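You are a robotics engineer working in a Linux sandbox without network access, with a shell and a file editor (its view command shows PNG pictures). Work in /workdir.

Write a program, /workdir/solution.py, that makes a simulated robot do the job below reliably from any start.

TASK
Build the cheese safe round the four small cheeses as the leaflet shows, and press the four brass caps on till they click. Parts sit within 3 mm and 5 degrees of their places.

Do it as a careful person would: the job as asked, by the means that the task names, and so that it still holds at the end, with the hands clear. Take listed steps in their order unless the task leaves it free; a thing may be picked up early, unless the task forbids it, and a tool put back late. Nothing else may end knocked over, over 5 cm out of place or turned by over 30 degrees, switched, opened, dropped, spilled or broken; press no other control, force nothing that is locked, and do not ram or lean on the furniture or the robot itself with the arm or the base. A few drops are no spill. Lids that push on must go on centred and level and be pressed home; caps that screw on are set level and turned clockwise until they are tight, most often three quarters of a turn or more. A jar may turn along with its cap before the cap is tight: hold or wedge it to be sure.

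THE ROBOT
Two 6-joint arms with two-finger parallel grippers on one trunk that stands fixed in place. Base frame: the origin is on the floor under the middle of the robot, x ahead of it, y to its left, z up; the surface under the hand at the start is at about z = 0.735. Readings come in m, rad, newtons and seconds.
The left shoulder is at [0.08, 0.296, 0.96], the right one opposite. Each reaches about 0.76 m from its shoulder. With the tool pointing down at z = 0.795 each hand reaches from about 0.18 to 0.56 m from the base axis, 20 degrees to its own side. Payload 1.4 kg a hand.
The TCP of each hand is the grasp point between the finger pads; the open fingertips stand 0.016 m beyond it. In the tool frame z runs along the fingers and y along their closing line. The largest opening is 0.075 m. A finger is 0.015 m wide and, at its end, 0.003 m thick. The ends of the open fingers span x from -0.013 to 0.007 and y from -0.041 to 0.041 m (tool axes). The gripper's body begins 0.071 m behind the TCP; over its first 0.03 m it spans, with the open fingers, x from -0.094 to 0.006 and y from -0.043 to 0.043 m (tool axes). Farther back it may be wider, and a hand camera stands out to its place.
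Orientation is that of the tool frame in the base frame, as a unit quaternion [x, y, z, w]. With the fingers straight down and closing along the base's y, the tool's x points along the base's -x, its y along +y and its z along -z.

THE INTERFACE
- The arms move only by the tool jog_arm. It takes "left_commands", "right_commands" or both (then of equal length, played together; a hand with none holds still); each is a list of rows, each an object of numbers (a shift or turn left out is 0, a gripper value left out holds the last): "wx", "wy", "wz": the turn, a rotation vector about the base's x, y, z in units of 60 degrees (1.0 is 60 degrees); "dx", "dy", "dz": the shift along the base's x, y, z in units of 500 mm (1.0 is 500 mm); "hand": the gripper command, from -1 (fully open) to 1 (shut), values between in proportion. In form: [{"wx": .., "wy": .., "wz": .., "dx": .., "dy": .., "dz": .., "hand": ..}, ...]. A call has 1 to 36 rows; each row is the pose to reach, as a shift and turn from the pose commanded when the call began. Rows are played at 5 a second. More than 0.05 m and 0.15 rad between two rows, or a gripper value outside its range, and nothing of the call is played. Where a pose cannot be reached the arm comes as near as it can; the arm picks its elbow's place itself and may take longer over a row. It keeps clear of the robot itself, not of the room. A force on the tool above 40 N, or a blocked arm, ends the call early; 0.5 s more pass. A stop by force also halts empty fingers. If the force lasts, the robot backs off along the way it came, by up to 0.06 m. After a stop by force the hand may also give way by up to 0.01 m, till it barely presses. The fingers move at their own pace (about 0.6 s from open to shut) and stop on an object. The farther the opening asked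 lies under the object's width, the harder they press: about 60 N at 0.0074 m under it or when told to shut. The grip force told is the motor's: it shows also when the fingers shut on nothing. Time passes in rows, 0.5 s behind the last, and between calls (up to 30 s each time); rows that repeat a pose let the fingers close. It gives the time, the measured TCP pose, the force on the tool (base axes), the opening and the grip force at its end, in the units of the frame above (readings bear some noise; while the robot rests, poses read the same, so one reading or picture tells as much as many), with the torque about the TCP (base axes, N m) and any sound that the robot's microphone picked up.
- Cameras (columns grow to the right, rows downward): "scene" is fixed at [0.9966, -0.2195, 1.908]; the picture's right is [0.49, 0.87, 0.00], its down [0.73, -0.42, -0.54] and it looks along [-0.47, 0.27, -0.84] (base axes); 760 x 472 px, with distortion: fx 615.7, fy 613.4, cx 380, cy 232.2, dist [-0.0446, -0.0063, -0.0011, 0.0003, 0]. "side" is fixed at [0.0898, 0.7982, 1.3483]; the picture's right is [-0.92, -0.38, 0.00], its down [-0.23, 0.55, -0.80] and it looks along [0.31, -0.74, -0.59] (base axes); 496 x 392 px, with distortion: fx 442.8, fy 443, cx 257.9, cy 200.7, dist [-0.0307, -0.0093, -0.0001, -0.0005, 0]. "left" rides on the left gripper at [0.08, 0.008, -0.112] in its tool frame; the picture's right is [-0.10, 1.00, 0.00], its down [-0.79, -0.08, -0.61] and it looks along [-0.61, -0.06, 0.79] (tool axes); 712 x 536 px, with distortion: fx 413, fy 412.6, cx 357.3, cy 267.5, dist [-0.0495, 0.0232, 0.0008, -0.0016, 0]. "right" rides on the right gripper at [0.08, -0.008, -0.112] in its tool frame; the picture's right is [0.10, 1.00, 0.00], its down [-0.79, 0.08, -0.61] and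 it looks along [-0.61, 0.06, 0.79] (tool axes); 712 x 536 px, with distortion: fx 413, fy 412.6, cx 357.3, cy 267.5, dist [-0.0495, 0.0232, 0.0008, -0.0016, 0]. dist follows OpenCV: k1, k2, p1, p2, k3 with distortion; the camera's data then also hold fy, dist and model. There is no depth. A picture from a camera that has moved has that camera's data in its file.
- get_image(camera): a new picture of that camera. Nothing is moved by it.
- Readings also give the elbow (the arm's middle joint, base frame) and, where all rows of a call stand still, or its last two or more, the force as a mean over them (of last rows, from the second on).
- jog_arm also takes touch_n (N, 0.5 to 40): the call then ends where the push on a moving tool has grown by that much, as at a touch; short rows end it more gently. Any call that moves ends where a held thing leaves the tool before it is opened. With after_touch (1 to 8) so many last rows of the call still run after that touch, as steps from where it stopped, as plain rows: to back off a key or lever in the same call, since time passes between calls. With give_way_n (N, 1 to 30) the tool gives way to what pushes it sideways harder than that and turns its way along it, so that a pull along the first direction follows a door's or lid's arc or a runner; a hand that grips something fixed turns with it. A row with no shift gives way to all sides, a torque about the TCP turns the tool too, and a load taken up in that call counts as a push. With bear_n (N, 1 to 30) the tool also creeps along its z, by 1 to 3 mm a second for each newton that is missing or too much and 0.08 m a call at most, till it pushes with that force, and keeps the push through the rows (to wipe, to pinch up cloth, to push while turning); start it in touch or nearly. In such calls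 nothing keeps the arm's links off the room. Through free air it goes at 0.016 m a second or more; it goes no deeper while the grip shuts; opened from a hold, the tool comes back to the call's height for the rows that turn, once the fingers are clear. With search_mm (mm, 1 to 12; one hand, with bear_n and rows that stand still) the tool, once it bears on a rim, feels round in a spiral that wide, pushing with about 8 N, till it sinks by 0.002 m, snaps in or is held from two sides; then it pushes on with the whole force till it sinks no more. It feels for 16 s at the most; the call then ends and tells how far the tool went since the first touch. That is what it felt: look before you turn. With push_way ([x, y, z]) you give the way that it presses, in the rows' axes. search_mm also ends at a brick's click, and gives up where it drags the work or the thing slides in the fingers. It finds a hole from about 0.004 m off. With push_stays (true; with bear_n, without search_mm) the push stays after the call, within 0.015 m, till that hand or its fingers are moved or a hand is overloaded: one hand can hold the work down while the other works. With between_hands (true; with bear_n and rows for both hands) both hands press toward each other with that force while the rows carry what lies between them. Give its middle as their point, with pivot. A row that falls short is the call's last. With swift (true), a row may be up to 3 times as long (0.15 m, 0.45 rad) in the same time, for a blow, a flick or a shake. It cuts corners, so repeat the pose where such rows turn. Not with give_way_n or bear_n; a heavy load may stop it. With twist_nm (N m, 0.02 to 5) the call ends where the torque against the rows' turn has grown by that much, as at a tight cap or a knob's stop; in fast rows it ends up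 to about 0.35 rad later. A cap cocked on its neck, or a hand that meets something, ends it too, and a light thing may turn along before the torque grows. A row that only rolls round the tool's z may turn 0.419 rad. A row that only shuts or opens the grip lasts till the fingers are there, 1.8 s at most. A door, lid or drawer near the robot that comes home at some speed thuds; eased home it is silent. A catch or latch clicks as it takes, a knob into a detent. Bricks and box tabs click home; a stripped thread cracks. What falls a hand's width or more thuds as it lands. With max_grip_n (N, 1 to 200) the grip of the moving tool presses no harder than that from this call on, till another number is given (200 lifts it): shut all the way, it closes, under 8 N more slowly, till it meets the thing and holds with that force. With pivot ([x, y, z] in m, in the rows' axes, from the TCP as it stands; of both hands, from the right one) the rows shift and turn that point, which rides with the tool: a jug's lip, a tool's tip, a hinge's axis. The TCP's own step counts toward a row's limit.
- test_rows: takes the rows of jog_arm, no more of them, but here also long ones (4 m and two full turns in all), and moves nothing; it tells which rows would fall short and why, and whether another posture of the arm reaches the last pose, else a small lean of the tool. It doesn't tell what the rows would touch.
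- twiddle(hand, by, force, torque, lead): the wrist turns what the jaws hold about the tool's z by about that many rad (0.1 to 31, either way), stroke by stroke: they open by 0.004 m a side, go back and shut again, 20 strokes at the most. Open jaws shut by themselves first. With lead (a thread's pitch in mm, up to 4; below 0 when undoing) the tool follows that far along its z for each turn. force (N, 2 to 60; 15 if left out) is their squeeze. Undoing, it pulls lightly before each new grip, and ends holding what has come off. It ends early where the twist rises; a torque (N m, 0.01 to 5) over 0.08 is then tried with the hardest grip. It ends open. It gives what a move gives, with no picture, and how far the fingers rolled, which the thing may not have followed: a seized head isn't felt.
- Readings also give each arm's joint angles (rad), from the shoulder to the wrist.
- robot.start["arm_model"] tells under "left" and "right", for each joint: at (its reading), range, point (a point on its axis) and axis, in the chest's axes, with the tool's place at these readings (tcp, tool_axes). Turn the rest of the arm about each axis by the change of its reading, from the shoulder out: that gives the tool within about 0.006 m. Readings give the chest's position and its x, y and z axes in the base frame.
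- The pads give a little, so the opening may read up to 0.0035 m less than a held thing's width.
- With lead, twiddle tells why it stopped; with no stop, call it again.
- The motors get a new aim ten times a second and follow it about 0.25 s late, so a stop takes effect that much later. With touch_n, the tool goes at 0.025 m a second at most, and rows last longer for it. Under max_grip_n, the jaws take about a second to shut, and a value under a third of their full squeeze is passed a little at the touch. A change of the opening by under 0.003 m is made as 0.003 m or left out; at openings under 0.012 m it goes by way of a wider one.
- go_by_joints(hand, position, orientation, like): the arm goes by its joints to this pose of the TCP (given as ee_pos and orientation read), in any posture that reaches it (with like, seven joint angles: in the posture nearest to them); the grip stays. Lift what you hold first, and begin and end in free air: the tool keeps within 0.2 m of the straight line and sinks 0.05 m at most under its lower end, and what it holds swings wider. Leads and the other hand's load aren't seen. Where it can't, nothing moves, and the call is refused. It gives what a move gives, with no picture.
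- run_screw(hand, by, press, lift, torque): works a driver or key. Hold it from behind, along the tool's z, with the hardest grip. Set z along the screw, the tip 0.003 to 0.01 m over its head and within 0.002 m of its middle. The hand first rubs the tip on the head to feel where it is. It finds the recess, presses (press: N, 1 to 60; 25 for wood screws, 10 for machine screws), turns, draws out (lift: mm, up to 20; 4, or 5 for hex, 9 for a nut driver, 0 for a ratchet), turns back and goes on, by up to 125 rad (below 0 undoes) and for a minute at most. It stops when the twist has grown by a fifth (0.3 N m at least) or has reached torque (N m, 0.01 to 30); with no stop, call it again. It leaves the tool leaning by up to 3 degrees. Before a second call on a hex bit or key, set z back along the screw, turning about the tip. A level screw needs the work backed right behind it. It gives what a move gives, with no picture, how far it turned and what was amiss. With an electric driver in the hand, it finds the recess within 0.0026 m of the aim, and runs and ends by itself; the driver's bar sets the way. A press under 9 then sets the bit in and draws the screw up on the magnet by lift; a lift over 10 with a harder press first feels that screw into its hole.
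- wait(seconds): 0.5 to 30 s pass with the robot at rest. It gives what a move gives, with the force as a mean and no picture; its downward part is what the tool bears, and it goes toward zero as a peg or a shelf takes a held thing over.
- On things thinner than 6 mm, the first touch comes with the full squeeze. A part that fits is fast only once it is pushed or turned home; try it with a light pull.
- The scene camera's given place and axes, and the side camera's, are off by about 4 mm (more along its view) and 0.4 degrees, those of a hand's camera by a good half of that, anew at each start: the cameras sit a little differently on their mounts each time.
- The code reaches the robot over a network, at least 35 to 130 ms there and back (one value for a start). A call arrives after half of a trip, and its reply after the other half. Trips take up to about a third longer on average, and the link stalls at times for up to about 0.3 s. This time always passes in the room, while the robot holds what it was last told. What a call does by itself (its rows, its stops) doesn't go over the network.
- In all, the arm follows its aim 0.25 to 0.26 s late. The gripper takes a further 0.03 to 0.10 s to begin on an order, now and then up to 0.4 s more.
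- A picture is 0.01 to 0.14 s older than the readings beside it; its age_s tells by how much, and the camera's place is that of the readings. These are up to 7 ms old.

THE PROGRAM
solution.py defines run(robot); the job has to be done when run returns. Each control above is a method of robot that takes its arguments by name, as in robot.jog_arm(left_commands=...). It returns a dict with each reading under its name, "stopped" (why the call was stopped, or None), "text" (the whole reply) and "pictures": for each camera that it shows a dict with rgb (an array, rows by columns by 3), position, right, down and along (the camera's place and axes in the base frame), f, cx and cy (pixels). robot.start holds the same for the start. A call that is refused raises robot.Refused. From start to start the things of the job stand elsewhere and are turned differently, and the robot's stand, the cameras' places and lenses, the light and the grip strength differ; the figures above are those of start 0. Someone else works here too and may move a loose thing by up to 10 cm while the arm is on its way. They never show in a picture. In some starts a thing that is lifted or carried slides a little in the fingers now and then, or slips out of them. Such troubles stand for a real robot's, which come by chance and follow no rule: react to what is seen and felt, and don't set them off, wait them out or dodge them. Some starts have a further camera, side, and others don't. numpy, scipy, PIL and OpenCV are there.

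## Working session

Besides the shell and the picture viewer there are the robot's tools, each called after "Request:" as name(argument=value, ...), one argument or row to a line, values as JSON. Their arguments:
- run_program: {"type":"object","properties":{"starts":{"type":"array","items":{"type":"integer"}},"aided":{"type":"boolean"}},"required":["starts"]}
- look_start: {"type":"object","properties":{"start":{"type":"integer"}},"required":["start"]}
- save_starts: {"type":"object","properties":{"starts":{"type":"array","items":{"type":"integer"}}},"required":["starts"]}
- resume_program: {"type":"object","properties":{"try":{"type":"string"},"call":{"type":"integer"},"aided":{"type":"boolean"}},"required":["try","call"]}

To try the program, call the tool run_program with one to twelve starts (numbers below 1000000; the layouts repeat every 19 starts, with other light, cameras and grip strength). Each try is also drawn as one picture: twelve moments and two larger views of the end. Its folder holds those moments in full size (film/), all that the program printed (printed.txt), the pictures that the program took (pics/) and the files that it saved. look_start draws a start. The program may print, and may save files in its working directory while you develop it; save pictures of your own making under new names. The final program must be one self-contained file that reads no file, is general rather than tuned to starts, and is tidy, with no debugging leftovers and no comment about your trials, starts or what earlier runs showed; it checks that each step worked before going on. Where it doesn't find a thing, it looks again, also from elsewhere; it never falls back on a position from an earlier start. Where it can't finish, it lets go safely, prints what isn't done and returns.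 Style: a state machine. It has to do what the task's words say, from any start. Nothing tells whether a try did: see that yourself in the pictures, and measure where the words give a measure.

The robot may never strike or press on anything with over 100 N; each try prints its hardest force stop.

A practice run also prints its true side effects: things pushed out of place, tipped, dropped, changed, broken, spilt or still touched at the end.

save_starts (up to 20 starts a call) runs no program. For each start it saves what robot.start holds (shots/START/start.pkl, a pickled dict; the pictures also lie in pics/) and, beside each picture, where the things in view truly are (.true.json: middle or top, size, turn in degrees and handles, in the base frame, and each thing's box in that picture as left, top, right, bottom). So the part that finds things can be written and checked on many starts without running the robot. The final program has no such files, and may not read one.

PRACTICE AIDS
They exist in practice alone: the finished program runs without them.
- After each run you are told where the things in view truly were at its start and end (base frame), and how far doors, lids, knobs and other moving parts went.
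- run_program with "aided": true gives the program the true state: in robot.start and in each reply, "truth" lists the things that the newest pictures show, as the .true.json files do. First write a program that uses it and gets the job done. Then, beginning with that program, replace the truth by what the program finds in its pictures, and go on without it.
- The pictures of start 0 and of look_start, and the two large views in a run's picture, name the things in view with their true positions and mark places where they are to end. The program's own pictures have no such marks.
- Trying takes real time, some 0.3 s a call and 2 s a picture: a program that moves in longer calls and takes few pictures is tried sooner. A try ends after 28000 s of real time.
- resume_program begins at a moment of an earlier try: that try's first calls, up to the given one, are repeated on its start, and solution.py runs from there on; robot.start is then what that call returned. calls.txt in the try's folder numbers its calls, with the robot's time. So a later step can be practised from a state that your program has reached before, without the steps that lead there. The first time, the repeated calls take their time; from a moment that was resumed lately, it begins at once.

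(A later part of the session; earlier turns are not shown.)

```bash
cd /workdir && cat src/70_cell.py | head -c 29000
```

```text
# ---------------------------------------------------------------- the table as the robot knows it

KIT = {"base": 1, "roof": 1, "holder": 1, "panel": 4, "stand": 1, "post": 4, "leaflet": 1, "rack": 1, "cheese": 4, "cap": 4}
TURNS = {SHAPES["rack"]: (range(0, 180, 30), 8), SHAPES["bare cap"]: (range(0, 360, 45), 16),
         SHAPES["cheese"]: ((0,), 0.1), SHAPES["leaflet"]: ((-4, 0, 4), 3)}
LANDMARKS = {"base": 3.0, "roof": 2.0, "panel": 1.0, "rack": 0.8, "post": 0.5}      # how surely each is fitted
PATCHES = spots(np.arange(0.23, 0.84, 0.05), np.arange(-0.5, 0.51, 0.05), TABLE + 0.01)
CHART = np.stack(np.meshgrid(np.arange(120) * 0.01, np.arange(200) * 0.01 - 1, indexing="ij"), -1)


class Thing(Frame):
    def __init__(self, belief, kind):
        super().__init__(belief, np.eye(4), spread(1, 1))
        self.kind, self.shape = kind, SHAPES[kind]
        self.known = self.sure = self.home = False          # found, seen from near by, in its place
        self.glances = 0                                    # spent on it since it was last found
        self.handy = False                                  # will be within reach when its turn comes
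        self.fallen, self.views = False, []                 # for a post or panel that has got away: the looks for it since
        self.members, self.whole = [], None                 # the parts that stand fast in it, and its shape with them

    @property
    def looks(self):
        return self.whole if self.members else self.shape

    def carry(self, members):
        self.members, self.whole = members, joined(self.shape, [(t.local, t.shape) for t in members])

    @property
    def hand(self):
        return self.parent if isinstance(self.parent, Arm) else None

    @property
    def middle(self):
        return apply(self.T, self.shape.middle)

    def play(self, size):
        """The covariance of a slip by about this many mm: in the fingers if it is held, else where it stands."""
        if self.hand:
            A, cov = adjoint(inv(self.local)), spread(np.array([1, 0.2, 1]) * size, np.array([0.4, 1.5, 0.4]) * size)
        else:
            A = adjoint(inv(self.T) @ pose(None, self.middle))
            cov = spread(size, size) if self.fallen else spread(np.array([1, 1, 0.3]) * size, np.array([0.3, 0.3, 1.5]) * size)
        return A @ cov @ A.T


class Cell:
    """The robot, its cameras and the things before it."""

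    def __init__(self, robot):
        self.robot, self.belief, self.rng = robot, Belief(), np.random.default_rng(0)
        self.arms = {side: Arm(self, side) for side in SIDES}
        self.left, self.right = self.arms.values()
        self.left.other, self.right.other = self.right, self.left
        self.cameras, self.lenses = {}, {}
        self.things = [Thing(self.belief, kind) for kind, count in KIT.items() for _ in range(count)]
        for name, data in robot.start["pictures"].items():
            self.lenses[name] = Picture(name, data)
            if name in SIDES:
                self.cameras[name] = Frame(self.belief, MOUNTS[name], spread(np.array([1.3, 1.3, 3]), 0.22), self.arms[name])
            else:
                self.cameras[name] = Frame(self.belief, self.lenses[name].given, spread(np.array([4, 4, 8]), 0.4))
        self.imagined, self.dropped, self.watched, self.unseen = [], [], [], np.ones(len(PATCHES), bool)
        self.last_loss, self.snaps = PATCHES.mean(0), 0
        self.ground = 0.16 + 3 * np.maximum(CHART[..., 0] - 0.6, 0)

    def call(self, control, **arguments):
        """Uses a control of the robot, and counts the snaps that it hears."""
        try:
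            reply = getattr(self.robot, control)(**arguments)
        except self.robot.Refused as refusal:
            raise Trouble(str(refusal)) from refusal
        self.snaps += any(sound in str(reply.get("heard")) for sound in ("snap", "click"))
        return reply

    def known(self, *kinds):
        return [t for t in self.things if t.known and (not kinds or t.kind in kinds)]

    def obstacles(self, ignore=()):
        gone = {place.kind for place in self.imagined}
        there = [t for t in self.known() if t not in ignore and t.kind not in gone and not t.hand]
        return [(t.T, t.shape) for t in there] + [(place.seats()[0], SHAPES[place.kind]) for place in self.imagined]

    @contextlib.contextmanager
    def when_filled(self, steps):
        """Plans made meanwhile reckon with the safe as it will stand after some steps."""
        self.imagined = sum(steps, [])
        try:
            yield
        finally:
            self.imagined = []

    def chart(self):
        """Sets how low the arms may go. They keep high until the tall things are known, and always away from the kit."""
        sure = [t for t in self.known() if t.sure]
        kinds = {t.kind for t in sure}
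        if {"holder", "stand"} <= kinds:
            away = np.min([np.linalg.norm(CHART - t.middle[:2], axis=-1) - t.shape.radius for t in sure], 0)
            ground = np.maximum(away - 0.1, -0.004) + 3 * np.maximum(CHART[..., 0] - 0.6, 0) * ("leaflet" not in kinds)
            self.ground = np.minimum(self.ground, ground)
        if "leaflet" in kinds:
            self.ground = np.minimum(self.ground, 0.16)

    def floor(self, P):
        i, j = (np.clip((P[..., k] - CHART[0, 0, k]) / 0.01, 0, CHART.shape[k] - 1).astype(int) for k in (0, 1))
        return TABLE + self.ground[i, j]

    def shoot(self, camera):
        return Picture(camera, self.call("get_image", camera=camera)["pictures"][camera])

    def blockers(self, but=None, postures=None):
        """All that may hide a thing from a camera: (pose, shape) pairs."""
        found = [(t.T, t.shape) for t in self.known() if not but or t not in (but, *but.members)]
        for arm in self.arms.values():
            F = arm.frames((postures or {}).get(arm, arm.q))
            found += [(F[-1], hand_shape(round(arm.opening / MM)))] + [(F[k], shape) for k, shape in LIMBS]
        return found

    def sight(self, picture, camera_pose, shape, blockers):
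        """A function that tells which edges of a shape the picture shows, at a pose in the camera's axes."""
        others = [(inv(T) @ camera_pose, other) for T, other in blockers]

        def visible(T):
            E = shape.seen_from(inv(T)[:3, 3])
            P = apply(T, E[:, AT])
            shown = picture.shows(P)
            return E[shown][~hidden(others, P[shown])]
        return visible

    def see_fingers(self, picture):
        """Learns from the fingers' outline how a hand's camera sits on it."""
        arm, camera = self.arms[picture.camera], self.cameras[picture.camera]
        edges = hand_shape(round(arm.opening / MM, 1)).edges
        fit = Fit(picture, lambda T: edges, inv(camera.local), self.belief.doubt(camera, arm), self.rng)
        if fit.share > 0.6:
            self.belief.learn(camera, arm, fit.information * 0.5, fit.evidence * 0.5)
        return fit

    def match(self, picture, thing, slips=()):
        camera = self.cameras[picture.camera]
        visible = self.sight(picture, camera.T, thing.looks, self.blockers(thing))
        return Fit(picture, visible, self.belief.relative(camera, thing)[0], self.belief.doubt(camera, thing, slips),
                   self.rng, thing.shape.rough)

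    def in_view(self, picture, thing):
        """The share of a thing's edges that the picture should show."""
        camera = self.cameras[picture.camera]
        T = self.belief.relative(camera, thing)[0]
        if not picture.shows(apply(T, thing.looks.balls[::7, :3])).any():
            return 0.0
        shown = self.sight(picture, camera.T, thing.looks, self.blockers(thing))(T)
        return len(shown) / np.clip(len(thing.looks.seen_from(inv(T)[:3, 3])), 1, 300) * (len(shown) >= 14)

    def look(self, camera, *wanted):
        return self.study(self.shoot(camera), *wanted)

    def study(self, picture, *wanted):
        """Learns from a few landmarks and the wanted things in a picture. Tells for each in sight whether it was found."""
        eye, members = self.cameras[picture.camera], [m for t in self.things for m in t.members]
        shares = {t: self.in_view(picture, t) for t in self.known() if t in wanted or t.kind in LANDMARKS and t not in members}
        worth = {t: share * LANDMARKS.get(t.kind, 0.2) / max(0.2, np.linalg.norm(t.T[:3, 3] - eye.T[:3, 3]))
                 for t, share in shares.items() if share > (0.15 if t in wanted else 0.25)}
        seen, arm = {}, eye.parent
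        for k, t in enumerate(sorted(worth, key=worth.get, reverse=True)):
            if k < 4 or t in wanted:
                first = arm and t.kind in ("base", "roof") and not t.hand and not any(seen.values()) and shares[t] > 0.25
                seen[t] = self.see(picture, t, 0.62, [arm.wobble(3), arm.wobble(9)] if first else [])
        for t in wanted:
            if seen.get(t) is False and t.kind != "base":
                seen[t] = self.see(picture, t, 0.55, self.excuses(t, arm))
        self.watched = [t for t in wanted if seen.get(t) and t.hand not in (None, arm)]
        return seen

    def excuses(self, thing, arm):
        """The slips that may be why the camera on an arm doesn't find a thing where it should be."""
        slips = [(thing, thing.play(size)) for size in ((2, 6, 14) if thing.hand and thing.kind in LANDMARKS else (2, 6))]
        if not thing.hand:
            return [] if thing.home else slips
        if thing.hand is not arm:
            return [thing.hand.wobble(3)] + slips
        return [] if thing in self.watched else slips

    def see(self, picture, thing, least, slips=()):
        """Fits one thing and learns from it. One of some slips is believed if it fits much better with that."""
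        def merit(fit):
            return fit.share * (fit.surprise < 30)

        fit, (node, more) = self.match(picture, thing), (thing, 0)
        for slip in slips:
            other = self.match(picture, thing, [slip]) if merit(fit) < 0.8 else fit
            if merit(other) > max(0.66, merit(fit) + 0.12):
                fit, (node, more) = other, slip
        if merit(fit) > least:
            node.loosen(more)
            self.belief.learn(self.cameras[picture.camera], thing, fit.information, fit.evidence)
        return bool(merit(fit) > least)

    def best_pose(self, picture, clue, seed, blockers):
        """Fits a shape near a seed, in all the turns that colours don't tell apart. Gives the best fit's merit and pose.
        A lying cap is tried once more from that pose, as its two ends look much alike."""
        eye, shape, cap = self.cameras[picture.camera].T, clue.shape, clue.shape is SHAPES["bare cap"]
        visible, (turns, yaw) = self.sight(picture, eye, shape, blockers), TURNS.get(shape, ((0,), 5))

        def tried(T, turn, sideways, yaw):
            middle = apply(T, shape.middle)
            T = pose(rz(turn * DEG), middle) @ moved(T, -middle)
            fit = Fit(picture, visible, inv(eye) @ T, clue.doubt(T, sideways, yaw), self.rng, shape.rough)
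            if fit.count <= 0.4 * len(shape.seen_from(inv(fit.T)[:3, 3])):
                return 0.0, T
            return fit.share - 0.1 * fit.misfit + (0.25 * hollowness(picture, fit.T) if cap else 0), eye @ fit.T

        fits = [tried(seed, turn, 0.8 * clue.step / MM, yaw) for turn in (turns if not cap or lean(seed) > 1 else (0,))]
        merit, T = max(fits, key=lambda fit: fit[0])
        if cap and lean(seed) > 1 and merit > 0.5:
            fits += [tried(T, turn, 1.2, 8) for turn in (0, 90, 180, 270)]
        return max(fits, key=lambda fit: fit[0])

    def near(self, picture, thing):
        return np.linalg.norm(thing.middle - self.cameras[picture.camera].T[:3, 3]) < 0.4 + 1.2 * thing.shape.radius

    def seek(self, picture, kind, former):
        """Looks all over a picture, and at some former poses, for the missing things of a kind. Takes in those that it finds."""
        missing = [t for t in self.things if t.kind == kind and not t.known]
        if not missing or kind not in CLUES:
            return
        eye, blockers, found = self.cameras[picture.camera].T, self.blockers(), []
        free = unexplained(picture, eye, [(T, shape.solids) for T, shape in blockers])
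        for clue in CLUES[kind]:
            seeds = clue.seeds(picture, eye, free)
            seeds += [(0.8, T) for T in former if abs(lean(T) - lean(clue.rest)) < 0.3]
            if kind == "cap":
                seeds = [(score - clutter(picture, eye, apply(T, clue.shape.middle)), T) for score, T in seeds]
            for score, seed in sorted(seeds, key=lambda seed: -seed[0])[:len(missing) + len(former) + 3]:
                merit, T = self.best_pose(picture, clue, seed, blockers)
                if merit > 0.55 and merit + 0.5 * score > clue.worth:
                    found.append((merit + 0.5 * score, T, clue))
        for merit, T, clue in sorted(found, key=lambda entry: -entry[0]):
            core = apply(T, clue.shape.middle + 0.7 * (clue.shape.balls[:, :3] - clue.shape.middle))
            decoy = self.guesses_at(kind, apply(T, clue.shape.middle), 0.02) > (5 if picture.camera in SIDES else 0)
            if missing and not decoy and clearance(np.c_[core, 0 * core[:, 0]][None], self.obstacles())[0] > 0:
                self.take_in(picture, missing.pop(0), clue, T)
                note("  found", kind, apply(T, clue.shape.middle), round(merit, 2))

    def guesses_at(self, kind, spot, within):
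        """How often a thing of this kind has been guessed at a spot, and dropped."""
        return sum(k == kind and np.linalg.norm(spot - other) < within for k, other in self.dropped)

    def take_in(self, picture, thing, clue, T):
        """Enters a thing that has been found. A cap is so small that it has to be found twice."""
        eye = self.cameras[picture.camera]
        thing.reset(T, clue.doubt(T, 15, 12))
        fit = Fit(picture, self.sight(picture, eye.T, clue.shape, self.blockers()), inv(eye.T) @ T, clue.doubt(T, 2, 2), self.rng,
                  clue.shape.rough)
        if fit.count:
            self.belief.learn(eye, thing, fit.information, fit.evidence)
        thing.shape, thing.known, thing.sure, thing.glances = clue.shape, True, False, 0
        plain = self.near(picture, thing) and fit.share > 0.7 and self.in_view(picture, thing) > 0.6
        if thing.kind == "leaflet" or plain and (thing.kind != "cap" or self.guesses_at("cap", thing.middle, 0.008)):
            self.confirm(thing)

    def confirm(self, thing):
        """A thing has been seen from near by. The parts that stand in it now count one by one."""
        thing.shape, thing.sure, thing.glances = SHAPES[thing.kind], True, 0
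        kind, poses = ROWS.get(thing.kind, (None, ()))
        for part, local in zip((t for t in self.things if t.kind == kind), poses):
            part.reset(local, spread(np.array([0.7, 0.7, 0.4]), 0.6), thing)
            part.known = part.sure = True

    def lose(self, thing):
        thing.known = thing.sure = thing.handy = False
        thing.fallen, thing.views, thing.glances = thing.kind in FALLEN, [], 0

    def suspect(self, spot):
        """Begins a search anew, from a spot outwards."""
        self.unseen[:], self.last_loss = True, spot

    def misplace(self, thing):
        """A part has got away from where it was."""
        self.lose(thing)
        self.suspect(thing.middle)
        for other in self.known(*FALLEN) if thing.fallen else ():
            if not other.home and np.linalg.norm(other.middle - thing.middle) < 0.2:
                other.loosen(spread(1, np.array([3, 3, 1])))

    def hunt(self, thing, haunts):
        """Looks from a new side at where a post or panel got away. Seeks it in the last few such views, also at some likely poses."""
        clue, spot, thing.glances = FALLEN[thing.kind], np.r_[thing.middle[:2], TABLE + 0.04], thing.glances + 1
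        picture = self.glance(spot, shun=[eye[:3, 3] for _, eye, _ in thing.views])
        if picture:
            thing.views = thing.views[-4:] + [(picture, self.cameras[picture.camera].T, {arm: arm.q for arm in self.arms.values()})]
        if len(thing.views) < 3:
            return
        unlike = [SHAPES[kind] for kind in ("base", *ROWS, *FALLEN) if kind != thing.kind]
        scenes = [(picture, eye, self.blockers(None, postures)) for picture, eye, postures in thing.views]
        views = [(picture, eye, unexplained(picture, eye, [(T, s.painted or s.solids) for T, s in blockers if s not in unlike]))
                 for picture, eye, blockers in scenes]

        def merit(T):
            fits = [Fit(picture, self.sight(picture, eye, clue.shape, blockers), inv(eye) @ T, clue.doubt(T, 3, 3), self.rng)
                    for picture, eye, blockers in scenes]
            return sum(fit.count * fit.share for fit in fits) / (sum(fit.count for fit in fits) + 40)

        poses = [clue.turned(T, R) for T in clue.guesses(views, spot, self.obstacles(), self.rng) for R in clue.turns]
        best, T = max([(merit(T), T) for T in poses] + [(merit(T) + 0.04, T) for T in (thing.T, *haunts)], key=lambda entry: entry[0])
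        note("hunt", round(best, 2), apply(T, clue.shape.middle), round(lean(T) / DEG))
        if best > 0.72 - 0.02 * thing.glances:
            if thing.kind == "panel":       # its foot and its top look alike; it has come down on its foot
                T = min(T, clue.turned(T, rx(np.pi)), key=lambda T: np.linalg.norm((T[:3, 3] - spot)[:2]) + 2 * T[2, 3])
            T = max(T @ about_z(4 if thing.kind == "post" else 2), key=lambda T: T[2, :3] @ clue.rest[2, :3])
            thing.reset(T, clue.doubt(T, 4, 3))
            thing.known, thing.views = True, []
            self.confirm(thing)
            self.glance(thing.middle, thing)

    def follow(self, base):
        """The fixed camera looks whether the safe has been shifted, and finds it again."""
        picture, eye = self.shoot("scene"), self.cameras["scene"].T
        if self.in_view(picture, base) < 0.3 or self.see(picture, base, 0.6):
            return False
        visible, doubt = self.sight(picture, eye, base.looks, self.blockers(base)), CLUES["base"][0].doubt(base.T, 18, 12)
        ways = np.arange(-2, 3) * 0.04
        fits = [Fit(picture, visible, inv(eye) @ moved(base.T, way), doubt, self.rng) for way in spots(ways, ways, 0)]
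        best = max(fits, key=lambda fit: fit.share * (fit.count > 60))
        if best.share * (best.count > 60) < 0.68 or apart(base.T, eye @ best.T)[0] < 0.008:
            return False
        base.local = eye @ best.T
        base.loosen(CLUES["base"][0].doubt(base.T, 5, 3))
        self.see(picture, base, 0.6)
        return True

    def check(self, thing):
        """Looks closely at a thing that is only guessed. What no close look confirms is dropped."""
        thing.glances += 1
        self.glance(thing.middle, thing)
        if thing.known and not thing.sure and thing.glances > 3:
            self.dropped += [(thing.kind, thing.middle)] * 3
            self.lose(thing)

    def scan(self, picture, *wanted):
        """Takes stock in a picture: checks what was only seen from afar, and seeks what is missing."""
        eye = self.cameras[picture.camera]
        guessed = [t for t in self.known() if not t.sure and self.near(picture, t) and self.in_view(picture, t) > 0.6]
        seen = self.study(picture, *{t: 0 for t in (*guessed, *wanted) if t.kind not in ("rack", "cheese", "cap")})
        if np.trace(self.belief.doubt(None, eye)[3:, 3:]) > (1.5 * DEG) ** 2 and self.known("base"):
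            return
        for thing in guessed:
            if seen.get(thing) and thing.kind != "rack":
                self.confirm(thing)
            else:
                self.lose(thing)
                self.dropped.append((thing.kind, thing.middle))
                note("  again", thing.kind, thing.middle)
        former = [t.T for t in guessed if t.kind == "cap"]
        for kind in KIT:
            self.seek(picture, kind, former if kind == "cap" else [])
        if picture.camera in SIDES:
            self.unseen &= ~self.in_sight(self.arms[picture.camera], self.arms[picture.camera].q, PATCHES)
        self.chart()

    def in_sight(self, arm, q, P, but=None):
        """Which points a hand's camera sees well from a posture."""
        eye = arm.frames(q)[-1] @ self.cameras[arm.side].local
        P = apply(inv(eye), P)
        good = self.lenses[arm.side].shows(P, 25) & (np.linalg.norm(P, axis=1) < 0.4 + (1.2 * but.shape.radius if but else 0.1))
        good[good] = ~hidden([(inv(T) @ eye, shape) for T, shape in self.blockers(but, {arm: q})], P[good])
        return good

    def glance(self, spot, thing=None, arms=None, shun=()):
        """Brings an empty hand to where its camera sees a spot, or a thing there, and most of what else is in doubt.
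        It keeps away from the places to shun. Gives the picture, if there was a way."""
        guessed = [t for t in self.known() if not t.sure]
        others = np.vstack([PATCHES[self.unseen], *(t.middle + UP * t.shape.radius for t in guessed)])
        worth = np.r_[np.full(self.unseen.sum(), 0.01), np.full(len(guessed), 0.15)]
        own = apply(thing.T, thing.shape.balls[::1 + len(thing.shape.balls) // 40, :3]) if thing else spot + hoop(40, 0) * MM
        marks = [t for t in self.known("base", "roof") if t is not thing]
        views = []
        for arm in arms or [arm for arm in self.arms.values() if not arm.held]:
            for q in self.vantages(arm, spot, (0.3, 0.36) if thing is None or thing.shape.radius < 0.1 else (0.36, 0.46))[:40]:
                merit = 4 * self.in_sight(arm, q, own, thing).mean() + self.in_sight(arm, q, others) @ worth - arm.stride(arm.q, q)
                merit += 0.5 * max((self.in_sight(arm, q, t.T[:3, 3] + 0.08 * np.c_[CORNERS, (0.3,) * 4], t).mean() for t in marks), default=0)
                merit += 12 * min((np.linalg.norm(apply(arm.frames(q)[-1], MOUNTS[arm.side][:3, 3]) - p) for p in shun), default=0)
                views.append((merit, arm, q))
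        for _, arm, q in sorted(views, key=lambda view: -view[0])[:4]:
            try:
                arm.travel(q)
            except NoWay:
                continue
            picture = self.shoot(arm.side)
            self.scan(picture, *[thing] * bool(thing and thing.fallen))
            return picture
        return None

    def vantages(self, arm, spot, ranges=(0.2, 0.25, 0.32, 0.42)):
        """Free postures from which a hand's camera sees a spot just past the fingertips; the nearer ones first."""
        way, slope, far, roll = (a.ravel() for a in np.meshgrid(np.arange(0, 360, 20) * DEG, np.arange(15, 80, 15) * DEG,
                                                                ranges, np.arange(-80, 81, 40) * DEG))
        R = rz(way) @ ry(slope) @ np.array([[0, 0, 1.0], [1, 0, 0], [0, 1, 0]]) @ rz(roll)
        eyes = spot - R[:, :, 2] * far[:, None]
        q, spare = arm.joints_for(pose(R @ rx(-15 * DEG), eyes) @ inv(self.cameras[arm.side].local), 1)
        order = [k for k in np.argsort(far + self.rng.uniform(0, 0.15, len(far))) if spare[k] > 0.12][:260]
        return q[order][arm.room(q[order], WIDEST) > 0.03] if order else q[:0]

    def information(self, arm, q, thing, origin):
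        """What a hand's camera would tell of a thing from a posture, in the axes of a pose."""
        eye, lens = arm.frames(q)[-1] @ self.cameras[arm.side].local, self.lenses[arm.side]
        T = inv(eye) @ thing.T
        edges = self.sight(lens, eye, thing.looks, self.blockers(thing, {arm: q}))(T)
        if len(edges) < 14:
            return np.zeros((6, 6))
        slope = Outline(lens, edges, T).slope @ adjoint(inv(thing.T) @ origin)
        return slope.T @ slope / (0.5 + len(edges) / 100)

    def watch(self, arm, thing, carrier, spot, anew=False):
        """Brings an empty hand to where its camera best tells how a thing lies to its carrier, at a spot."""
        origin = pose(None, spot)
        A = adjoint(inv(origin) @ thing.T)
        prior = np.linalg.inv(9 * A @ self.belief.doubt(carrier, thing) @ A.T + spread(0.7, 0.7))
        scale = np.array([1, 1, 0.3, 0.03, 0.03, 0.06]) ** 2

        def doubt_after(q):
            own = self.information(arm, q, thing, origin)
            rest = self.information(arm, q, carrier, origin) + np.linalg.inv(spread(3, 0.7))
            after = np.linalg.inv(prior + own @ np.linalg.solve(own + rest, rest))
            return np.sqrt(np.diag(after) @ scale) + 0.1 * MM * arm.stride(arm.q, q) * (-1 if anew else 1)

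        stay = [arm.q] if arm.room(arm.q[None])[0] > 0.025 and not anew else []
        for q in sorted(stay + list(self.vantages(arm, spot)[:36]), key=doubt_after)[:3]:
            try:
                if arm.stride(arm.q, q) > 0:
                    arm.travel(q, False)
                return True
            except NoWay:
                continue
        return False
```

```bash
cd /workdir && cat src/70_cell.py | tail -c +29001; cat src/75_plan.py
```

```text
# ---------------------------------------------------------------- the places in the safe

class Place:
    """Where one part belongs: a pose on a thing that is there before it."""

    fall = 0.016            # a fall this deep counts as much as a tight grip

    def __init__(self, kind, carrier, at, turn=0.0):
        self.kind, self.carrier, self.thing, self.done, self.presses = kind, carrier, None, False, 0
        self.local = pose(rz(turn), np.array(at) * MM)
        self.turns = about_z({"panel": 2, "cheese": 24, "cap": 24}.get(kind, 4))
        self.entry = {"rack": RECESS, "cheese": 3, "post": SHOULDER, "panel": POST_TOP - SHOULDER, "roof": 23, "cap": 11}[kind] * MM
        self.proud = 0.006 * (kind == "cap")        # how high it may stand until it is pressed on
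        self.shorts = np.array({"panel": (0, 8, 16, 24, 32, 48), "cap": (0, 5)}.get(kind, (0,))) * MM
        self.near = 0.034 if kind == "panel" else 0.014                 # how high above its entry it is clear of the safe
        self.slack = {"panel": 0.056, "cap": 0.010}.get(kind, 0.004)    # from how high it goes down by itself

    @property
    def open(self):
        """Whether there is still work to do here. A cap that won't click after some presses is left as it is."""
        return not self.done and self.presses < 5

    def suits(self, offset):
        """Whether a part that is off the seat by this much sits in it."""
        tilt, sideways = np.linalg.norm(offset[3:5]), np.linalg.norm(offset[:2])
        return sideways < 2.8 * MM and offset[2] < self.proud + 2.2 * MM and tilt < {"cheese": 4.5, "cap": 12}.get(self.kind, 2.2) * DEG

    def fill(self, thing, seat):
        self.thing, thing.home, self.done, base = thing, True, self.kind != "cap", self.carrier.thing
        if self.kind in ("post", "panel"):
            thing.reset(inv(base.T) @ seat, spread(0.3, 0.3), base)
            base.carry(base.members + [thing])

    def empty(self):
        self.carrier.thing.carry([t for t in self.carrier.thing.members if t is not self.thing])
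        self.thing.home, self.thing, self.done = False, None, False

    def seats(self):
        """The poses in which the part is right. It first meets the safe by entry above them, and may be let go by shorts above."""
        T = self.carrier.thing.T if self.carrier.thing else self.carrier.seats()[0]
        return T @ self.local @ self.turns


class Slot(Place):
    """Where a post or a panel stood at first, and can be put back."""

    def __init__(self, row, local):
        super().__init__(ROWS[row.kind][0], SimpleNamespace(thing=row), local[:3, 3] / MM, heading(local[:3, 0]))
        self.entry, self.shorts, self.near, self.slack = row.shape.high[2] - local[2, 3], np.zeros(1), 0.014, 0.005

    def fill(self, thing, seat):
        thing.reset(inv(self.carrier.thing.T) @ seat, spread(0.7, 0.6), self.carrier.thing)


def free_slots(cell, thing):
    slots = [Slot(row, local) for row in cell.known(*ROWS) for local in ROWS[row.kind][1] if ROWS[row.kind][0] == thing.kind]
    others = [t for t in cell.known(thing.kind) if t is not thing]
    return [slot for slot in slots if all(apart(slot.seats()[0], t.T)[0] > 0.03 for t in others)]


class Station:
    """Free spots on the table, where a part is put down to be taken anew."""

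    entry, shorts, fall = 0.0, np.array([1, 4, 7]) * MM, 0.003

    def __init__(self, poses):
        self.poses = poses

    def seats(self):
        return self.poses


def yard(base, *things):
    """Spots on the bare table: under and between things that lie on it, and from them to the base."""
    feet = np.vstack([base.middle] + [apply(t.T, (t.shape.high - 0.015) * np.c_[CORNERS, np.zeros(4)]) for t in things])
    sides, grid = ConvexHull(feet[:, :2]).equations, spots(np.arange(0.24, 0.7, 0.02), np.arange(-0.5, 0.5, 0.02), TABLE)
    return grid[(grid[:, :2] @ sides[:, :2].T + sides[:, 2]).max(1) < 0]


def places(base):
    """All places, step by step as the leaflet has them."""
    ground = SimpleNamespace(thing=base)
    rack = Place("rack", ground, (0, 0, BASE_TOP - RECESS))
    cheeses = [Place("cheese", rack, (*RING * c, DECK)) for c in CORNERS]
    posts = [Place("post", ground, (*SOCKET * c, BASE_TOP - SHOULDER)) for c in CORNERS]
    panels = [Place("panel", ground, (*SOCKET * (CORNERS[k - 1] + CORNERS[k]) / 2, BASE_TOP), (k + 1) * np.pi / 2)
              for k in range(4)]
    eaves = BASE_TOP - SHOULDER + POST_TOP
    roof = Place("roof", ground, (0, 0, eaves))
    caps = [Place("cap", ground, (*SOCKET * c, eaves + PLATE + 1)) for c in CORNERS]
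    return [[rack], cheeses, posts, panels, [roof], caps]


# ---------------------------------------------------------------- choosing a hand and a grip
# A grip is the tool's pose in the axes of a part. Its hold is that pose once the jaws have squared the part.

LYING_CAP = pose(ry(np.pi / 2), (0, 0, 0.009))
HOVER, STROKE = 0.028, 0.045


class Handling:
    """How one kind of part is gripped; lengths come in mm."""

    def __init__(self, width, force, spare, lift, choices):
        self.width, self.force = width * MM, force
        self.wide, self.ajar = (width + 2 * spare) * MM, (width + 9) * MM       # the opening before and after the hold
        self.lift = lift * MM                                                   # straight up from where it stood
        self.grips, self.holds, self.costs = map(np.array, zip(*choices))


def upright_grips(turns, spots, tilts):
    for turn, (x, z, cost), tilt in itertools.product(about_z(turns), spots, tilts):
        grip = turn @ tool_pose((x * MM, 0, z * MM), 0, tilt * DEG)
        yield grip, grip, cost + (tilt / 45) ** 2


def lying_cap_grips(yaws, banks):
    """Across the cap or end to end, with the fingertips just off the table. The jaws may be askew to it, and banked."""
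    tips = hand_balls(34)[hand_balls(34)[:, 2] > 0]
    for yaw, bank, tilt in itertools.product(yaws, banks, range(-40, 66, 5)):
        square = 90 * round(yaw / 90)
        T = pose(rx(bank * DEG) @ ry(-tilt * DEG) @ DOWN, (0, 0, 0.009)) @ shift(0, 0, -0.009)
        low = placed(T, tips)
        T = moved(T, UP * max(0, 0.002 - (low[:, 2] - low[:, 3]).min()))
        held = T @ shift(0, apply(inv(T), (0, 0, 0.009))[1], 0)
        frames = [inv(LYING_CAP) @ pose(rz(a * DEG), (0.012 if square % 180 else 0.009, 0, 0)) for a in (yaw, square)]
        if square % 180 == 0 or bank == 0 and abs(yaw - square) <= 10:
            yield frames[0] @ T, frames[1] @ held, (tilt / 60) ** 2 + (bank / 18) ** 2 + abs(yaw - square) / 20 + square % 180 / 90


def turning_grips():
    """For a post that lies and only has to be turned round on the table."""
    for (grip, _, cost), roll in itertools.product(upright_grips(1, ALONG_POST, range(50, 131, 20)), about_z(2)):
        yield grip @ roll, grip @ roll, cost - (lean(grip @ pose(DOWN)) / 45 / DEG) ** 2 + 4 * grip[2, 2] ** 2


def raking_grips():
    """For a thing at the origin: the fingers lie over it, and their tips reach down beyond it."""
    tips = hand_balls(12)[hand_balls(12)[:, 2] > 0.012]
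    for tilt, roll, short in itertools.product(range(20, 73, 4), range(-90, 91, 30), (0, 0.01, 0.02)):
        T = tool_pose((0, 0, 0), 0, tilt * DEG) @ pose(rz(roll * DEG))
        ends = placed(T, tips)
        low = ends[ends[:, 2] < ends[:, 2].min() + 0.005]
        for grip in about_z(24) @ moved(T, (0.02 - short - low[:, 0].mean(), -low[:, 1].mean(), 0.008 + short / 5 - low[:, 2].min())):
            yield grip, grip, (tilt / 40) ** 2 + abs(roll) / 120 + short / 0.004


ALONG_POST = [(x, z, abs(z - 85) / 60 - x / 14) for x in (0, -7) for z in range(40, 116, 15)]
HANDLING = {
    "rack": Handling(14, 60, 10, 35, upright_grips(24, [(0, 38, 0), (0, 43, 0.4)], range(-20, 66, 7))),
    "cheese": Handling(40.5, 2, 8, 35, [*upright_grips(24, [(0, 24, 0)], range(-30, 55, 7)),
                                        *upright_grips(36, [(-6, 25, 1)], range(38, 55, 4))]),
    "post": Handling(22, 60, 9, 40, [*upright_grips(4, [(0, 105, 0), (0, 90, 0)], range(-20, 81, 10)),
                                     *upright_grips(4, [(0, 72, 0.1), (0, 55, 0.4)], range(30, 81, 10))]),
    "panel": Handling(12, 60, 10, 35, upright_grips(2, [(x, 107, abs(x) / 30) for x in range(-40, 41, 20)], range(-30, 81, 10))),
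    "roof": Handling(26, 60, 10, 35, upright_grips(24, [(0, 41, 0)], range(-20, 51, 10))),
    "cap": Handling(18, 60, 8, 35, upright_grips(24, [(0, 21, 0)], range(-20, 51, 10))),
    "lying cap": Handling(18, 60, 8, 35, lying_cap_grips((0, 180), (-12, 0, 12))),
    "awkward cap": Handling(18, 7, 9, 35, lying_cap_grips([a + b for a in range(0, 360, 90) for b in range(-20, 21, 10)], (-12, 0, 12))),
    "fallen post": Handling(22, 60, 8, 45, upright_grips(4, ALONG_POST, range(-20, 91, 10))),
    "awkward post": Handling(22, 60, 8, 45, turning_grips()),
    "fallen panel": Handling(12, 60, 6, 45, [*upright_grips(2, [(x, 107, abs(x) / 30) for x in range(-45, 46, 15)], range(-60, 81, 10)),
                                             *upright_grips(2, [(-56, z, 1.5) for z in range(45, 106, 12)], range(20, 91, 10))]),
    "far cap": Handling(12, 60, 0, 35, raking_grips()),
}


def handling(kind, T, roughly=False):
    """How to grip a part that lies at T; roughly, if it only has to get to another spot on the table."""
    if kind == "cap" and lean(T) > 1:
        return HANDLING["awkward cap" if roughly else "lying cap"]
    if kind in FALLEN and lean(T) > 0.15:
        return HANDLING["awkward post" if roughly and kind == "post" else "fallen " + kind]
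    return HANDLING[kind]


def awkwardness(arm, T, opening, ignore=(), need=1.5 * MM):
    """For tool poses: nought if easy, more near the joints' limits and near things, infinite if impossible."""
    q, spare = arm.joints_for(T, 2)
    cost, ok = np.full(len(T), np.inf), spare > 0.05 * (need > 0)
    if ok.any():
        gap = arm.room(q[ok], opening, False, (arm.other, *ignore), 0.025)
        tight = (np.clip(0.01 - gap, 0, 1) / 0.007) ** 2 + (0.025 - gap) * 15
        cost[ok] = np.where(gap > need, tight, np.inf) + (np.clip(0.35 - spare[ok], 0, 1) / 0.2) ** 2 + 0.1 * q[ok, 4] ** 2
    return cost


def along(arm, T, ways, opening, ignore, cost, need=1.5 * MM):
    """The mean awkwardness of tool poses that are moved in each of some ways, added to a cost."""
    cost = np.zeros(T.shape[:-2]) + cost
    for way in ways:
        ok = np.isfinite(cost)
        if ok.any():
            cost[ok] += awkwardness(arm, moved(T, way)[ok], opening, ignore, need) / len(ways)
    return cost


def cost_to_take(arm, thing, how, T, ks=slice(None)):
    """For a part at each of the poses T, the cost of taking it with each grip."""
    T = T[..., None, :, :] @ how.grips[ks]
    return along(arm, T, (0, way_off(T) * (how.lift + 0.015), UP * how.lift * 0.7), how.wide, [thing], how.costs[ks])


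def cost_to_put(arm, thing, how, place, holds, bias=0.0):
    """For each hold: the cost of the easiest seat, which one that is, and how far above it the hand lets go.
    Before the thing is in the hand, there has to be some room to spare."""
    seats, (hover, need) = place.seats(), (0.006, -MM) if arm.held else (HOVER, 1.5 * MM)
    T, tilt = seats[:, None] @ holds, lean(seats[0] @ holds @ pose(DOWN))
    ways = UP * (place.entry + hover), UP * max(place.entry, place.shorts[-1])
    above = along(arm, T, ways, how.ajar, [thing], bias + 0.3 * tilt ** 2, need)
    cost = np.vstack([along(arm, T, [UP * short], how.ajar, [thing], above, need) + short / place.fall for short in place.shorts])
    best = cost.argmin(0)
    return cost.min(0), best % len(seats), place.shorts[best // len(seats)]


def easiest(cost, count):
    return np.argsort(cost)[:min(count, np.isfinite(cost).sum())]


class Move:
    """The easiest way to take one of some things to a place; with some whim, another good one."""

    def __init__(self, cell, things, place, bias=0.0, whim=0.0):
        self.cost, self.place = np.inf, place
        for thing, arm in itertools.product(things, cell.arms.values()):
            how = handling(thing.kind, thing.T, isinstance(place, Station))
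            take = cost_to_take(arm, thing, how, thing.T) + cell.rng.uniform(0, whim, len(how.grips))
            ks = easiest(take, 100)
            if len(ks):
                put, turns, shorts = cost_to_put(arm, thing, how, place, how.holds[ks], bias)
                k = np.argmin(take[ks] + put)
                if take[ks[k]] + put[k] < self.cost:
                    self.cost, self.thing, self.arm, self.how = take[ks[k]] + put[k], thing, arm, how
                    self.grip, self.hold, self.turn, self.short = how.grips[ks[k]], how.holds[ks[k]], turns[k], shorts[k]

    def revise(self, places):
        """Picks a seat for the thing as it now lies in the fingers, rather the one that it had. Tells whether there is any."""
        options = []
        for place in (place for place in places if len(place.seats())):
            other = (np.arange(len(place.seats())) != self.turn) | (place is not self.place)
            put = cost_to_put(self.arm, self.thing, self.how, place, inv(self.thing.local)[None], 1.5 * other[:, None])
            options.append((*(each[0] for each in put), place))
        cost, *choice = min(options, key=lambda option: option[0], default=[np.inf])
        if np.isfinite(cost):
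            self.turn, self.short, self.place = choice
        return bool(np.isfinite(cost))


class Stroke:
    """The easiest way to rake a cap that no grip can take towards an arm's shoulder."""

    def __init__(self, cell, thing, whim):
        self.cost, self.place, self.thing, self.how = np.inf, None, thing, HANDLING["far cap"]
        T = moved(self.how.grips, (*thing.middle[:2], TABLE))
        ways = -T[:, :3, 2] * (1, 1, 0) / np.linalg.norm(T[:, :2, 2], axis=1)[:, None]
        for arm in cell.arms.values():
            cost = self.how.costs + 8 * (1 - ways @ unit((arm.root - thing.middle) * (1, 1, 0))) + cell.rng.uniform(0, whim, len(T))
            cost = along(arm, T, (0, UP * 0.025, UP * 0.05), self.how.wide, [thing], cost)
            cost = along(arm, moved(T, STROKE * ways), (0, UP * 0.04), self.how.wide, [thing], cost)
            k = cost.argmin()
            if cost[k] < self.cost:
                self.cost, self.arm, self.grip, self.way = cost[k], arm, inv(thing.T) @ T[k], STROKE * ways[k]


def can_take(cell, thing):
    how = handling(thing.kind, thing.T, True)
    return min(cost_to_take(arm, thing, how, thing.T).min() for arm in cell.arms.values()) < 6


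def free_poses(cell, thing, yard, rest=np.eye(4)):
    """Poses on some free spots of the yard, for a thing that rests in a certain way."""
    obstacles, half = cell.obstacles([thing]), np.abs(rest[:2, :3] @ (thing.shape.high - thing.shape.low)) / 2
    free = yard[clearance(np.c_[yard + UP * 0.005, 0 * yard[:, 0]][:, None], obstacles, 0.2) > half.min() + 0.017]
    free = free[cell.rng.permutation(len(free))[:80 if thing.kind in FALLEN else 40]]
    poses = (pose(None, free)[:, None] @ about_z(18) @ moved(rest, -apply(rest, thing.shape.middle) * (1, 1, 0))).reshape(-1, 4, 4)
    return poses[clearance(placed(poses, thing.shape.balls[::3]), obstacles) > 0.012] if len(poses) else poses


def detour(cell, thing, steps, yard):
    """The move to a free spot in the yard from which a thing gets best to a free place in the last of these steps."""
    rest = FALLEN[thing.kind].rest if thing.fallen else LYING_CAP if thing.kind == "cap" and lean(thing.T) > 1 else np.eye(4)
    poses = free_poses(cell, thing, yard, rest)
    how, onward = handling(thing.kind, rest), np.full(len(poses), np.inf)
    goals = [place for place in steps[-1] if not place.thing] + free_slots(cell, thing)
    for arm in cell.arms.values():
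        with cell.when_filled(steps[:-1]):
            put = np.min([cost_to_put(arm, thing, how, goal, how.holds)[0] for goal in goals], 0)
        ks = easiest(np.where((rest @ how.grips)[:, 2, 2] < -0.3, put + how.costs, np.inf), 14)
        with cell.when_filled(steps[:-1] if thing.fallen else steps):
            if len(ks):
                onward = np.minimum(onward, (cost_to_take(arm, thing, how, poses, ks) + put[ks]).min(1))
    best = easiest(onward, 60)
    return Move(cell, [thing] if len(best) else [], Station(poses[best]), onward[best, None])
```

```bash
cd /workdir && head -260 src/80_build.py
```

```text
# ---------------------------------------------------------------- the job

MOST_STEPS, MOST_MISHAPS, MOST_ROUNDS, MOST_STROKES, MOST_GLANCES = 900, 40, 6, 8, 7
TONGUE, PITCH = np.array([0.0635, 0, 0]), 5 * DEG


class Builder:
    """The state machine: each state is a method that does one step, checks it and returns the next state."""

    def __init__(self, cell):
        self.cell, self.steps, self.yard, self.eyes = cell, [], None, []
        self.move = self.arm = self.thing = self.how = None
        self.resume = self.overview             # the state that goes on after a mishap
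        self.mishaps = self.retries = self.fumbles = self.rounds = self.strokes = self.snaps = 0
        self.weary = False                      # it gives up as soon as the hands are empty

    def run(self):
        state = self.begin
        for count in range(MOST_STEPS + 30):
            try:
                state = state()
            except Trouble as trouble:
                print("mishap:", trouble)
                self.mishaps, self.retries, state = self.mishaps + 1, self.retries + 1, self.recover
            self.weary = count > MOST_STEPS or self.mishaps > MOST_MISHAPS
            if state is None or self.weary and not (self.arm and self.arm.held):
                break
        self.finish()

    # -- finding the parts

    def begin(self):
        """Takes stock in the first pictures."""
        cell = self.cell
        for name in SIDES:
            cell.see_fingers(cell.lenses[name])
        for name in sorted(cell.lenses, key=lambda name: (name in SIDES, name)):
            cell.scan(cell.lenses[name])
        return self.overview

    def overview(self):
        """With both arms out of the way, the fixed cameras look for what is missing; each hand's camera finds its bearings."""
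        cell, self.rounds = self.cell, self.rounds + 1
        if self.rounds > MOST_ROUNDS:
            return None
        self.resume, cell.dropped, cell.unseen[:] = self.survey, [], True
        for thing in cell.things:
            thing.glances, thing.views = 0, []
        for arm in cell.arms.values():
            arm.rest()
        for name in cell.lenses:
            if name not in SIDES:
                cell.scan(cell.shoot(name))
        for arm, base in itertools.product(cell.arms.values(), cell.known("base")):
            cell.glance(base.middle, base, [arm])
        return self.survey

    def survey(self):
        """The hands' cameras look closely at what is only guessed, and all over the table for what is missing."""
        cell, self.resume = self.cell, self.survey
        guessed = [t for t in cell.known() if not t.sure]
        hunted = [t for t in cell.things if t.fallen and not t.known and t.glances < MOST_GLANCES]
        if hunted:
            cell.hunt(hunted[0], [place.seats()[0] for place in self.free(hunted[0]) + free_slots(cell, hunted[0])])
        elif guessed:
            cell.check(guessed[0])
        elif any(not t.known and not t.fallen for t in cell.things) and cell.unseen.any():
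            k = np.argmin(np.linalg.norm(PATCHES - cell.last_loss, axis=1) + 9 * ~cell.unseen)
            cell.unseen[k] = False
            cell.glance(PATCHES[k])
        elif self.steps:
            return self.choose
        elif len(cell.known()) < len(cell.things) and self.rounds < 2 or len(cell.known("base", "rack", "roof")) < 3:
            return self.overview
        else:
            base = cell.known("base")[0]
            self.steps, self.yard = places(base), yard(base, *cell.known("roof", "rack"))
            return self.choose
        return self.survey

    # -- choosing

    def choose(self):
        """Picks the next move of the leaflet's next step."""
        self.resume = self.choose
        for place in self.steps[-1]:
            if place.thing and place.open:
                return self.clinch
        at = self.stage()
        if at is None:
            return None
        self.move = move = self.rescue(at) or self.early_move(at) or self.next_move(at)
        if move is None:
            return self.overview
        self.arm, self.thing, self.how = move.arm, move.thing, move.how
        note(*describe(self))
        return self.reach

    def stage(self):
        """Which of the leaflet's steps is due; None after the last."""
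        return next((k for k, step in enumerate(self.steps) if any(place.open for place in step)), None)

    def loose(self, kind):
        return [t for t in self.cell.known(kind) if not t.home]

    def free(self, thing):
        return [place for place in sum(self.steps, []) if place.kind == thing.kind and not place.thing]

    def rescue(self, at):
        """A post or panel that has fallen is taken before those that it may lean on: to a place or to a slot."""
        for thing in self.loose(self.steps[at][0].kind):
            for goals in (self.free(thing), free_slots(self.cell, thing)) if thing.fallen and lean(thing.T) > 0.1 else ():
                moves = [Move(self.cell, [thing], goal, whim=0.7 * self.retries) for goal in goals]
                if any(np.isfinite(move.cost) for move in moves) and self.retries % 6 < 5:
                    return min(moves, key=lambda move: move.cost)
        return None

    def early_move(self, at):
        """A part that the growing safe would put out of reach is fetched before."""
        for k in range(at, len(self.steps)):
            for thing in self.loose(self.steps[k][0].kind):
                if thing.kind in ("cheese", "cap") and not thing.handy:
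                    with self.cell.when_filled(self.steps[:k + 1]):
                        thing.handy = can_take(self.cell, thing)
                    if not thing.handy and can_take(self.cell, thing):
                        move = detour(self.cell, thing, self.steps[:k + 1], self.yard)
                        if np.isfinite(move.cost):
                            return move
        return None

    def next_move(self, at):
        """A part that sits askew in a place is set again first. Else the hardest open place gets the part that suits it best.
        Where no part can go straight there, one goes by way of another place or of a spot on the table, or is raked nearer."""
        cell, step, kind, whim = self.cell, self.steps[at], self.steps[at][0].kind, 0.7 * self.retries
        free = [place for place in step if not place.thing]
        askew = [Move(cell, [t], place, whim=whim) for place in free for t in self.loose(kind)
                 if np.linalg.norm((t.T - place.seats()[0])[:2, 3]) < 0.025]
        moves = askew or [Move(cell, self.loose(kind), place, whim=whim) for place in free]
        if kind in FALLEN and any(lean(t.T) < 0.1 for t in self.loose(kind)):
            moves = [m if np.isfinite(m.cost) else Move(cell, [p.thing for p in step if p.thing], m.place) for m in moves]
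        good = [m for m in moves if np.isfinite(m.cost)]
        if good:
            return max(good, key=lambda m: (m.thing.home, m.cost))
        for thing in (t for t in self.loose(kind) if t.fallen or kind not in FALLEN):
            move = detour(cell, thing, self.steps[:at + 1], self.yard)
            if not np.isfinite(move.cost) and kind == "cap" and self.strokes < MOST_STROKES:
                move = Stroke(cell, thing, whim + 0.2 * self.strokes)
            if np.isfinite(move.cost):
                return move
        return None

    # -- taking a part

    def approach(self, grip):
        """Brings the hand, opened just enough, above a grip."""
        arm, how = self.arm, self.how
        if how.wide < arm.opening or arm.room(arm.q[None], how.wide)[0] > 0.005:
            arm.grip(how.wide)
        T, height = self.thing.T @ grip, how.lift + 0.015
        arm.travel(arm.above(moved(T, (way_off(T) - UP) * height), height))
        if how.wide > arm.opening + 0.002:
            arm.grip(how.wide)

    def reach(self):
        """From above the part, makes sure that it is still where it was. Every third try trusts the other views."""
        cell, arm, thing, before = self.cell, self.arm, self.thing, self.thing.T
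        self.approach(self.move.grip)
        picture = cell.shoot(arm.side)
        if thing.kind == "cap" and thing.T[2, 3] < TABLE + 0.02:
            doubted = cell.in_view(picture, thing) > (0.6 if self.move.place else 0.95)
        else:
            doubted = cell.study(picture, thing).get(thing) is False and not thing.home
        if doubted and self.retries % 3 < 2:
            thing.sure = False
            cell.scan(picture)
            if not thing.known:
                cell.suspect(thing.middle)
        way, turn = apart(before @ self.move.grip, thing.T @ self.move.grip)
        note("reach", thing.known, thing.sure, round(way / MM, 1), round(turn / DEG, 1))
        easy = np.isfinite(awkwardness(arm, (thing.T @ self.move.grip)[None], self.how.wide, [thing], 0)[0])
        if thing.known and thing.sure and way < 0.008 and turn < 12 * DEG and easy:
            return self.grasp if self.move.place else self.rake
        self.retries += 1
        return self.survey

    def rake(self):
        """Draws a cap over the table under the fingers, and looks where it has got to."""
        cell, arm, T = self.cell, self.arm, self.thing.T @ self.move.grip
        self.strokes, self.resume = self.strokes + 1, self.survey
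        arm.line(moved(T, UP * 0.016))
        arm.settle(moved(T, UP * 0.016), np.zeros(3), 2 * MM, 2, 0.7)
        cell.misplace(self.thing)
        arm.line(T, 0.006)
        note("rake", (arm.T - T)[:3, 3] / MM, arm.force)
        arm.line(moved(T, self.move.way), 0.005)
        note("raked", (arm.T - T)[:3, 3] / MM, arm.force)
        arm.withdraw(0.05)
        cell.scan(cell.shoot(arm.side))
        return self.survey

    def close_in(self, grip):
        arm, thing = self.arm, self.thing
        arm.line(moved(thing.T @ grip, way_off(thing.T @ grip) * 0.007))
        self.cell.look(arm.side, thing)
        miss = arm.settle(thing.T @ grip, np.zeros(3), 1.5 * MM, 3, 0.7)
        arm.grip(0, self.how.force)
        note("grasp miss", miss / MM, "opening", round(arm.opening / MM, 1), arm.squeeze)
        if not self.holding():
            thing.loosen(thing.play(3))
            raise Trouble("missed the " + thing.kind)

    def clicked(self):
        """Whether a cap has clicked since it was picked up."""
        return self.thing.kind == "cap" and self.cell.snaps > self.snaps

    def holding(self):
        return -0.005 < self.arm.opening - self.how.width < 0.008

    def grasp(self):
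        arm, thing, how, move = self.arm, self.thing, self.how, self.move
        self.close_in(move.grip)
        for place in sum(self.steps, []):
            if place.thing is thing:
                place.empty()
        thing.fallen, self.snaps, self.fumbles = False, self.cell.snaps, 0
        thing.hand_to(arm)
        arm.held, thing.shape = thing, SHAPES.get("shaded " + thing.kind, thing.shape)
        thing.local = inv(move.hold) @ move.grip @ thing.local
        thing.local[1, 3] -= apply(thing.local, move.hold[:3, 3])[1]
        thing.loosen(thing.play(1.2) + spread(0.3, 0.8))
        self.resume = self.reconsider
        arm.withdraw(how.lift)
        self.cell.look(arm.side, thing)
        note("in hand", pose_step(thing.local @ move.hold) * U)
        return self.resume

    # -- putting a part

    def reconsider(self):
        """Picks the seat for the load as it lies in the fingers. A load that has none, or has failed often, is put back."""
        cell, thing, move = self.cell, self.thing, self.move
        if isinstance(move.place, Station) and self.fumbles < 2 and move.revise([move.place]):
            return self.set_down
        free, slots = [place for place in self.free(thing) if place in self.steps[self.stage()]], free_slots(cell, thing)
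        rests = [np.eye(4), FALLEN["post"].rest] if thing.kind == "post" else [np.eye(4)]
        stations = [Station(free_poses(cell, thing, self.yard, rest)) for rest in rests]
        for choice in (free, slots, stations) if self.fumbles % 6 < 4 and not self.weary else (slots, stations, free):
            if move.revise(choice):
                note("reconsider", type(move.place).__name__, self.seat()[:3, 3], move.turn, move.short)
                return self.set_down if choice is stations else self.carry
        raise Trouble("no place for the " + thing.kind + " is within reach")

    def seat(self):
        return self.move.place.seats()[self.move.turn]

    def tool_at(self, height):
        """Where the tool is when its load is this high above the seat."""
        return moved(self.seat(), UP * height) @ inv(self.thing.local)
```

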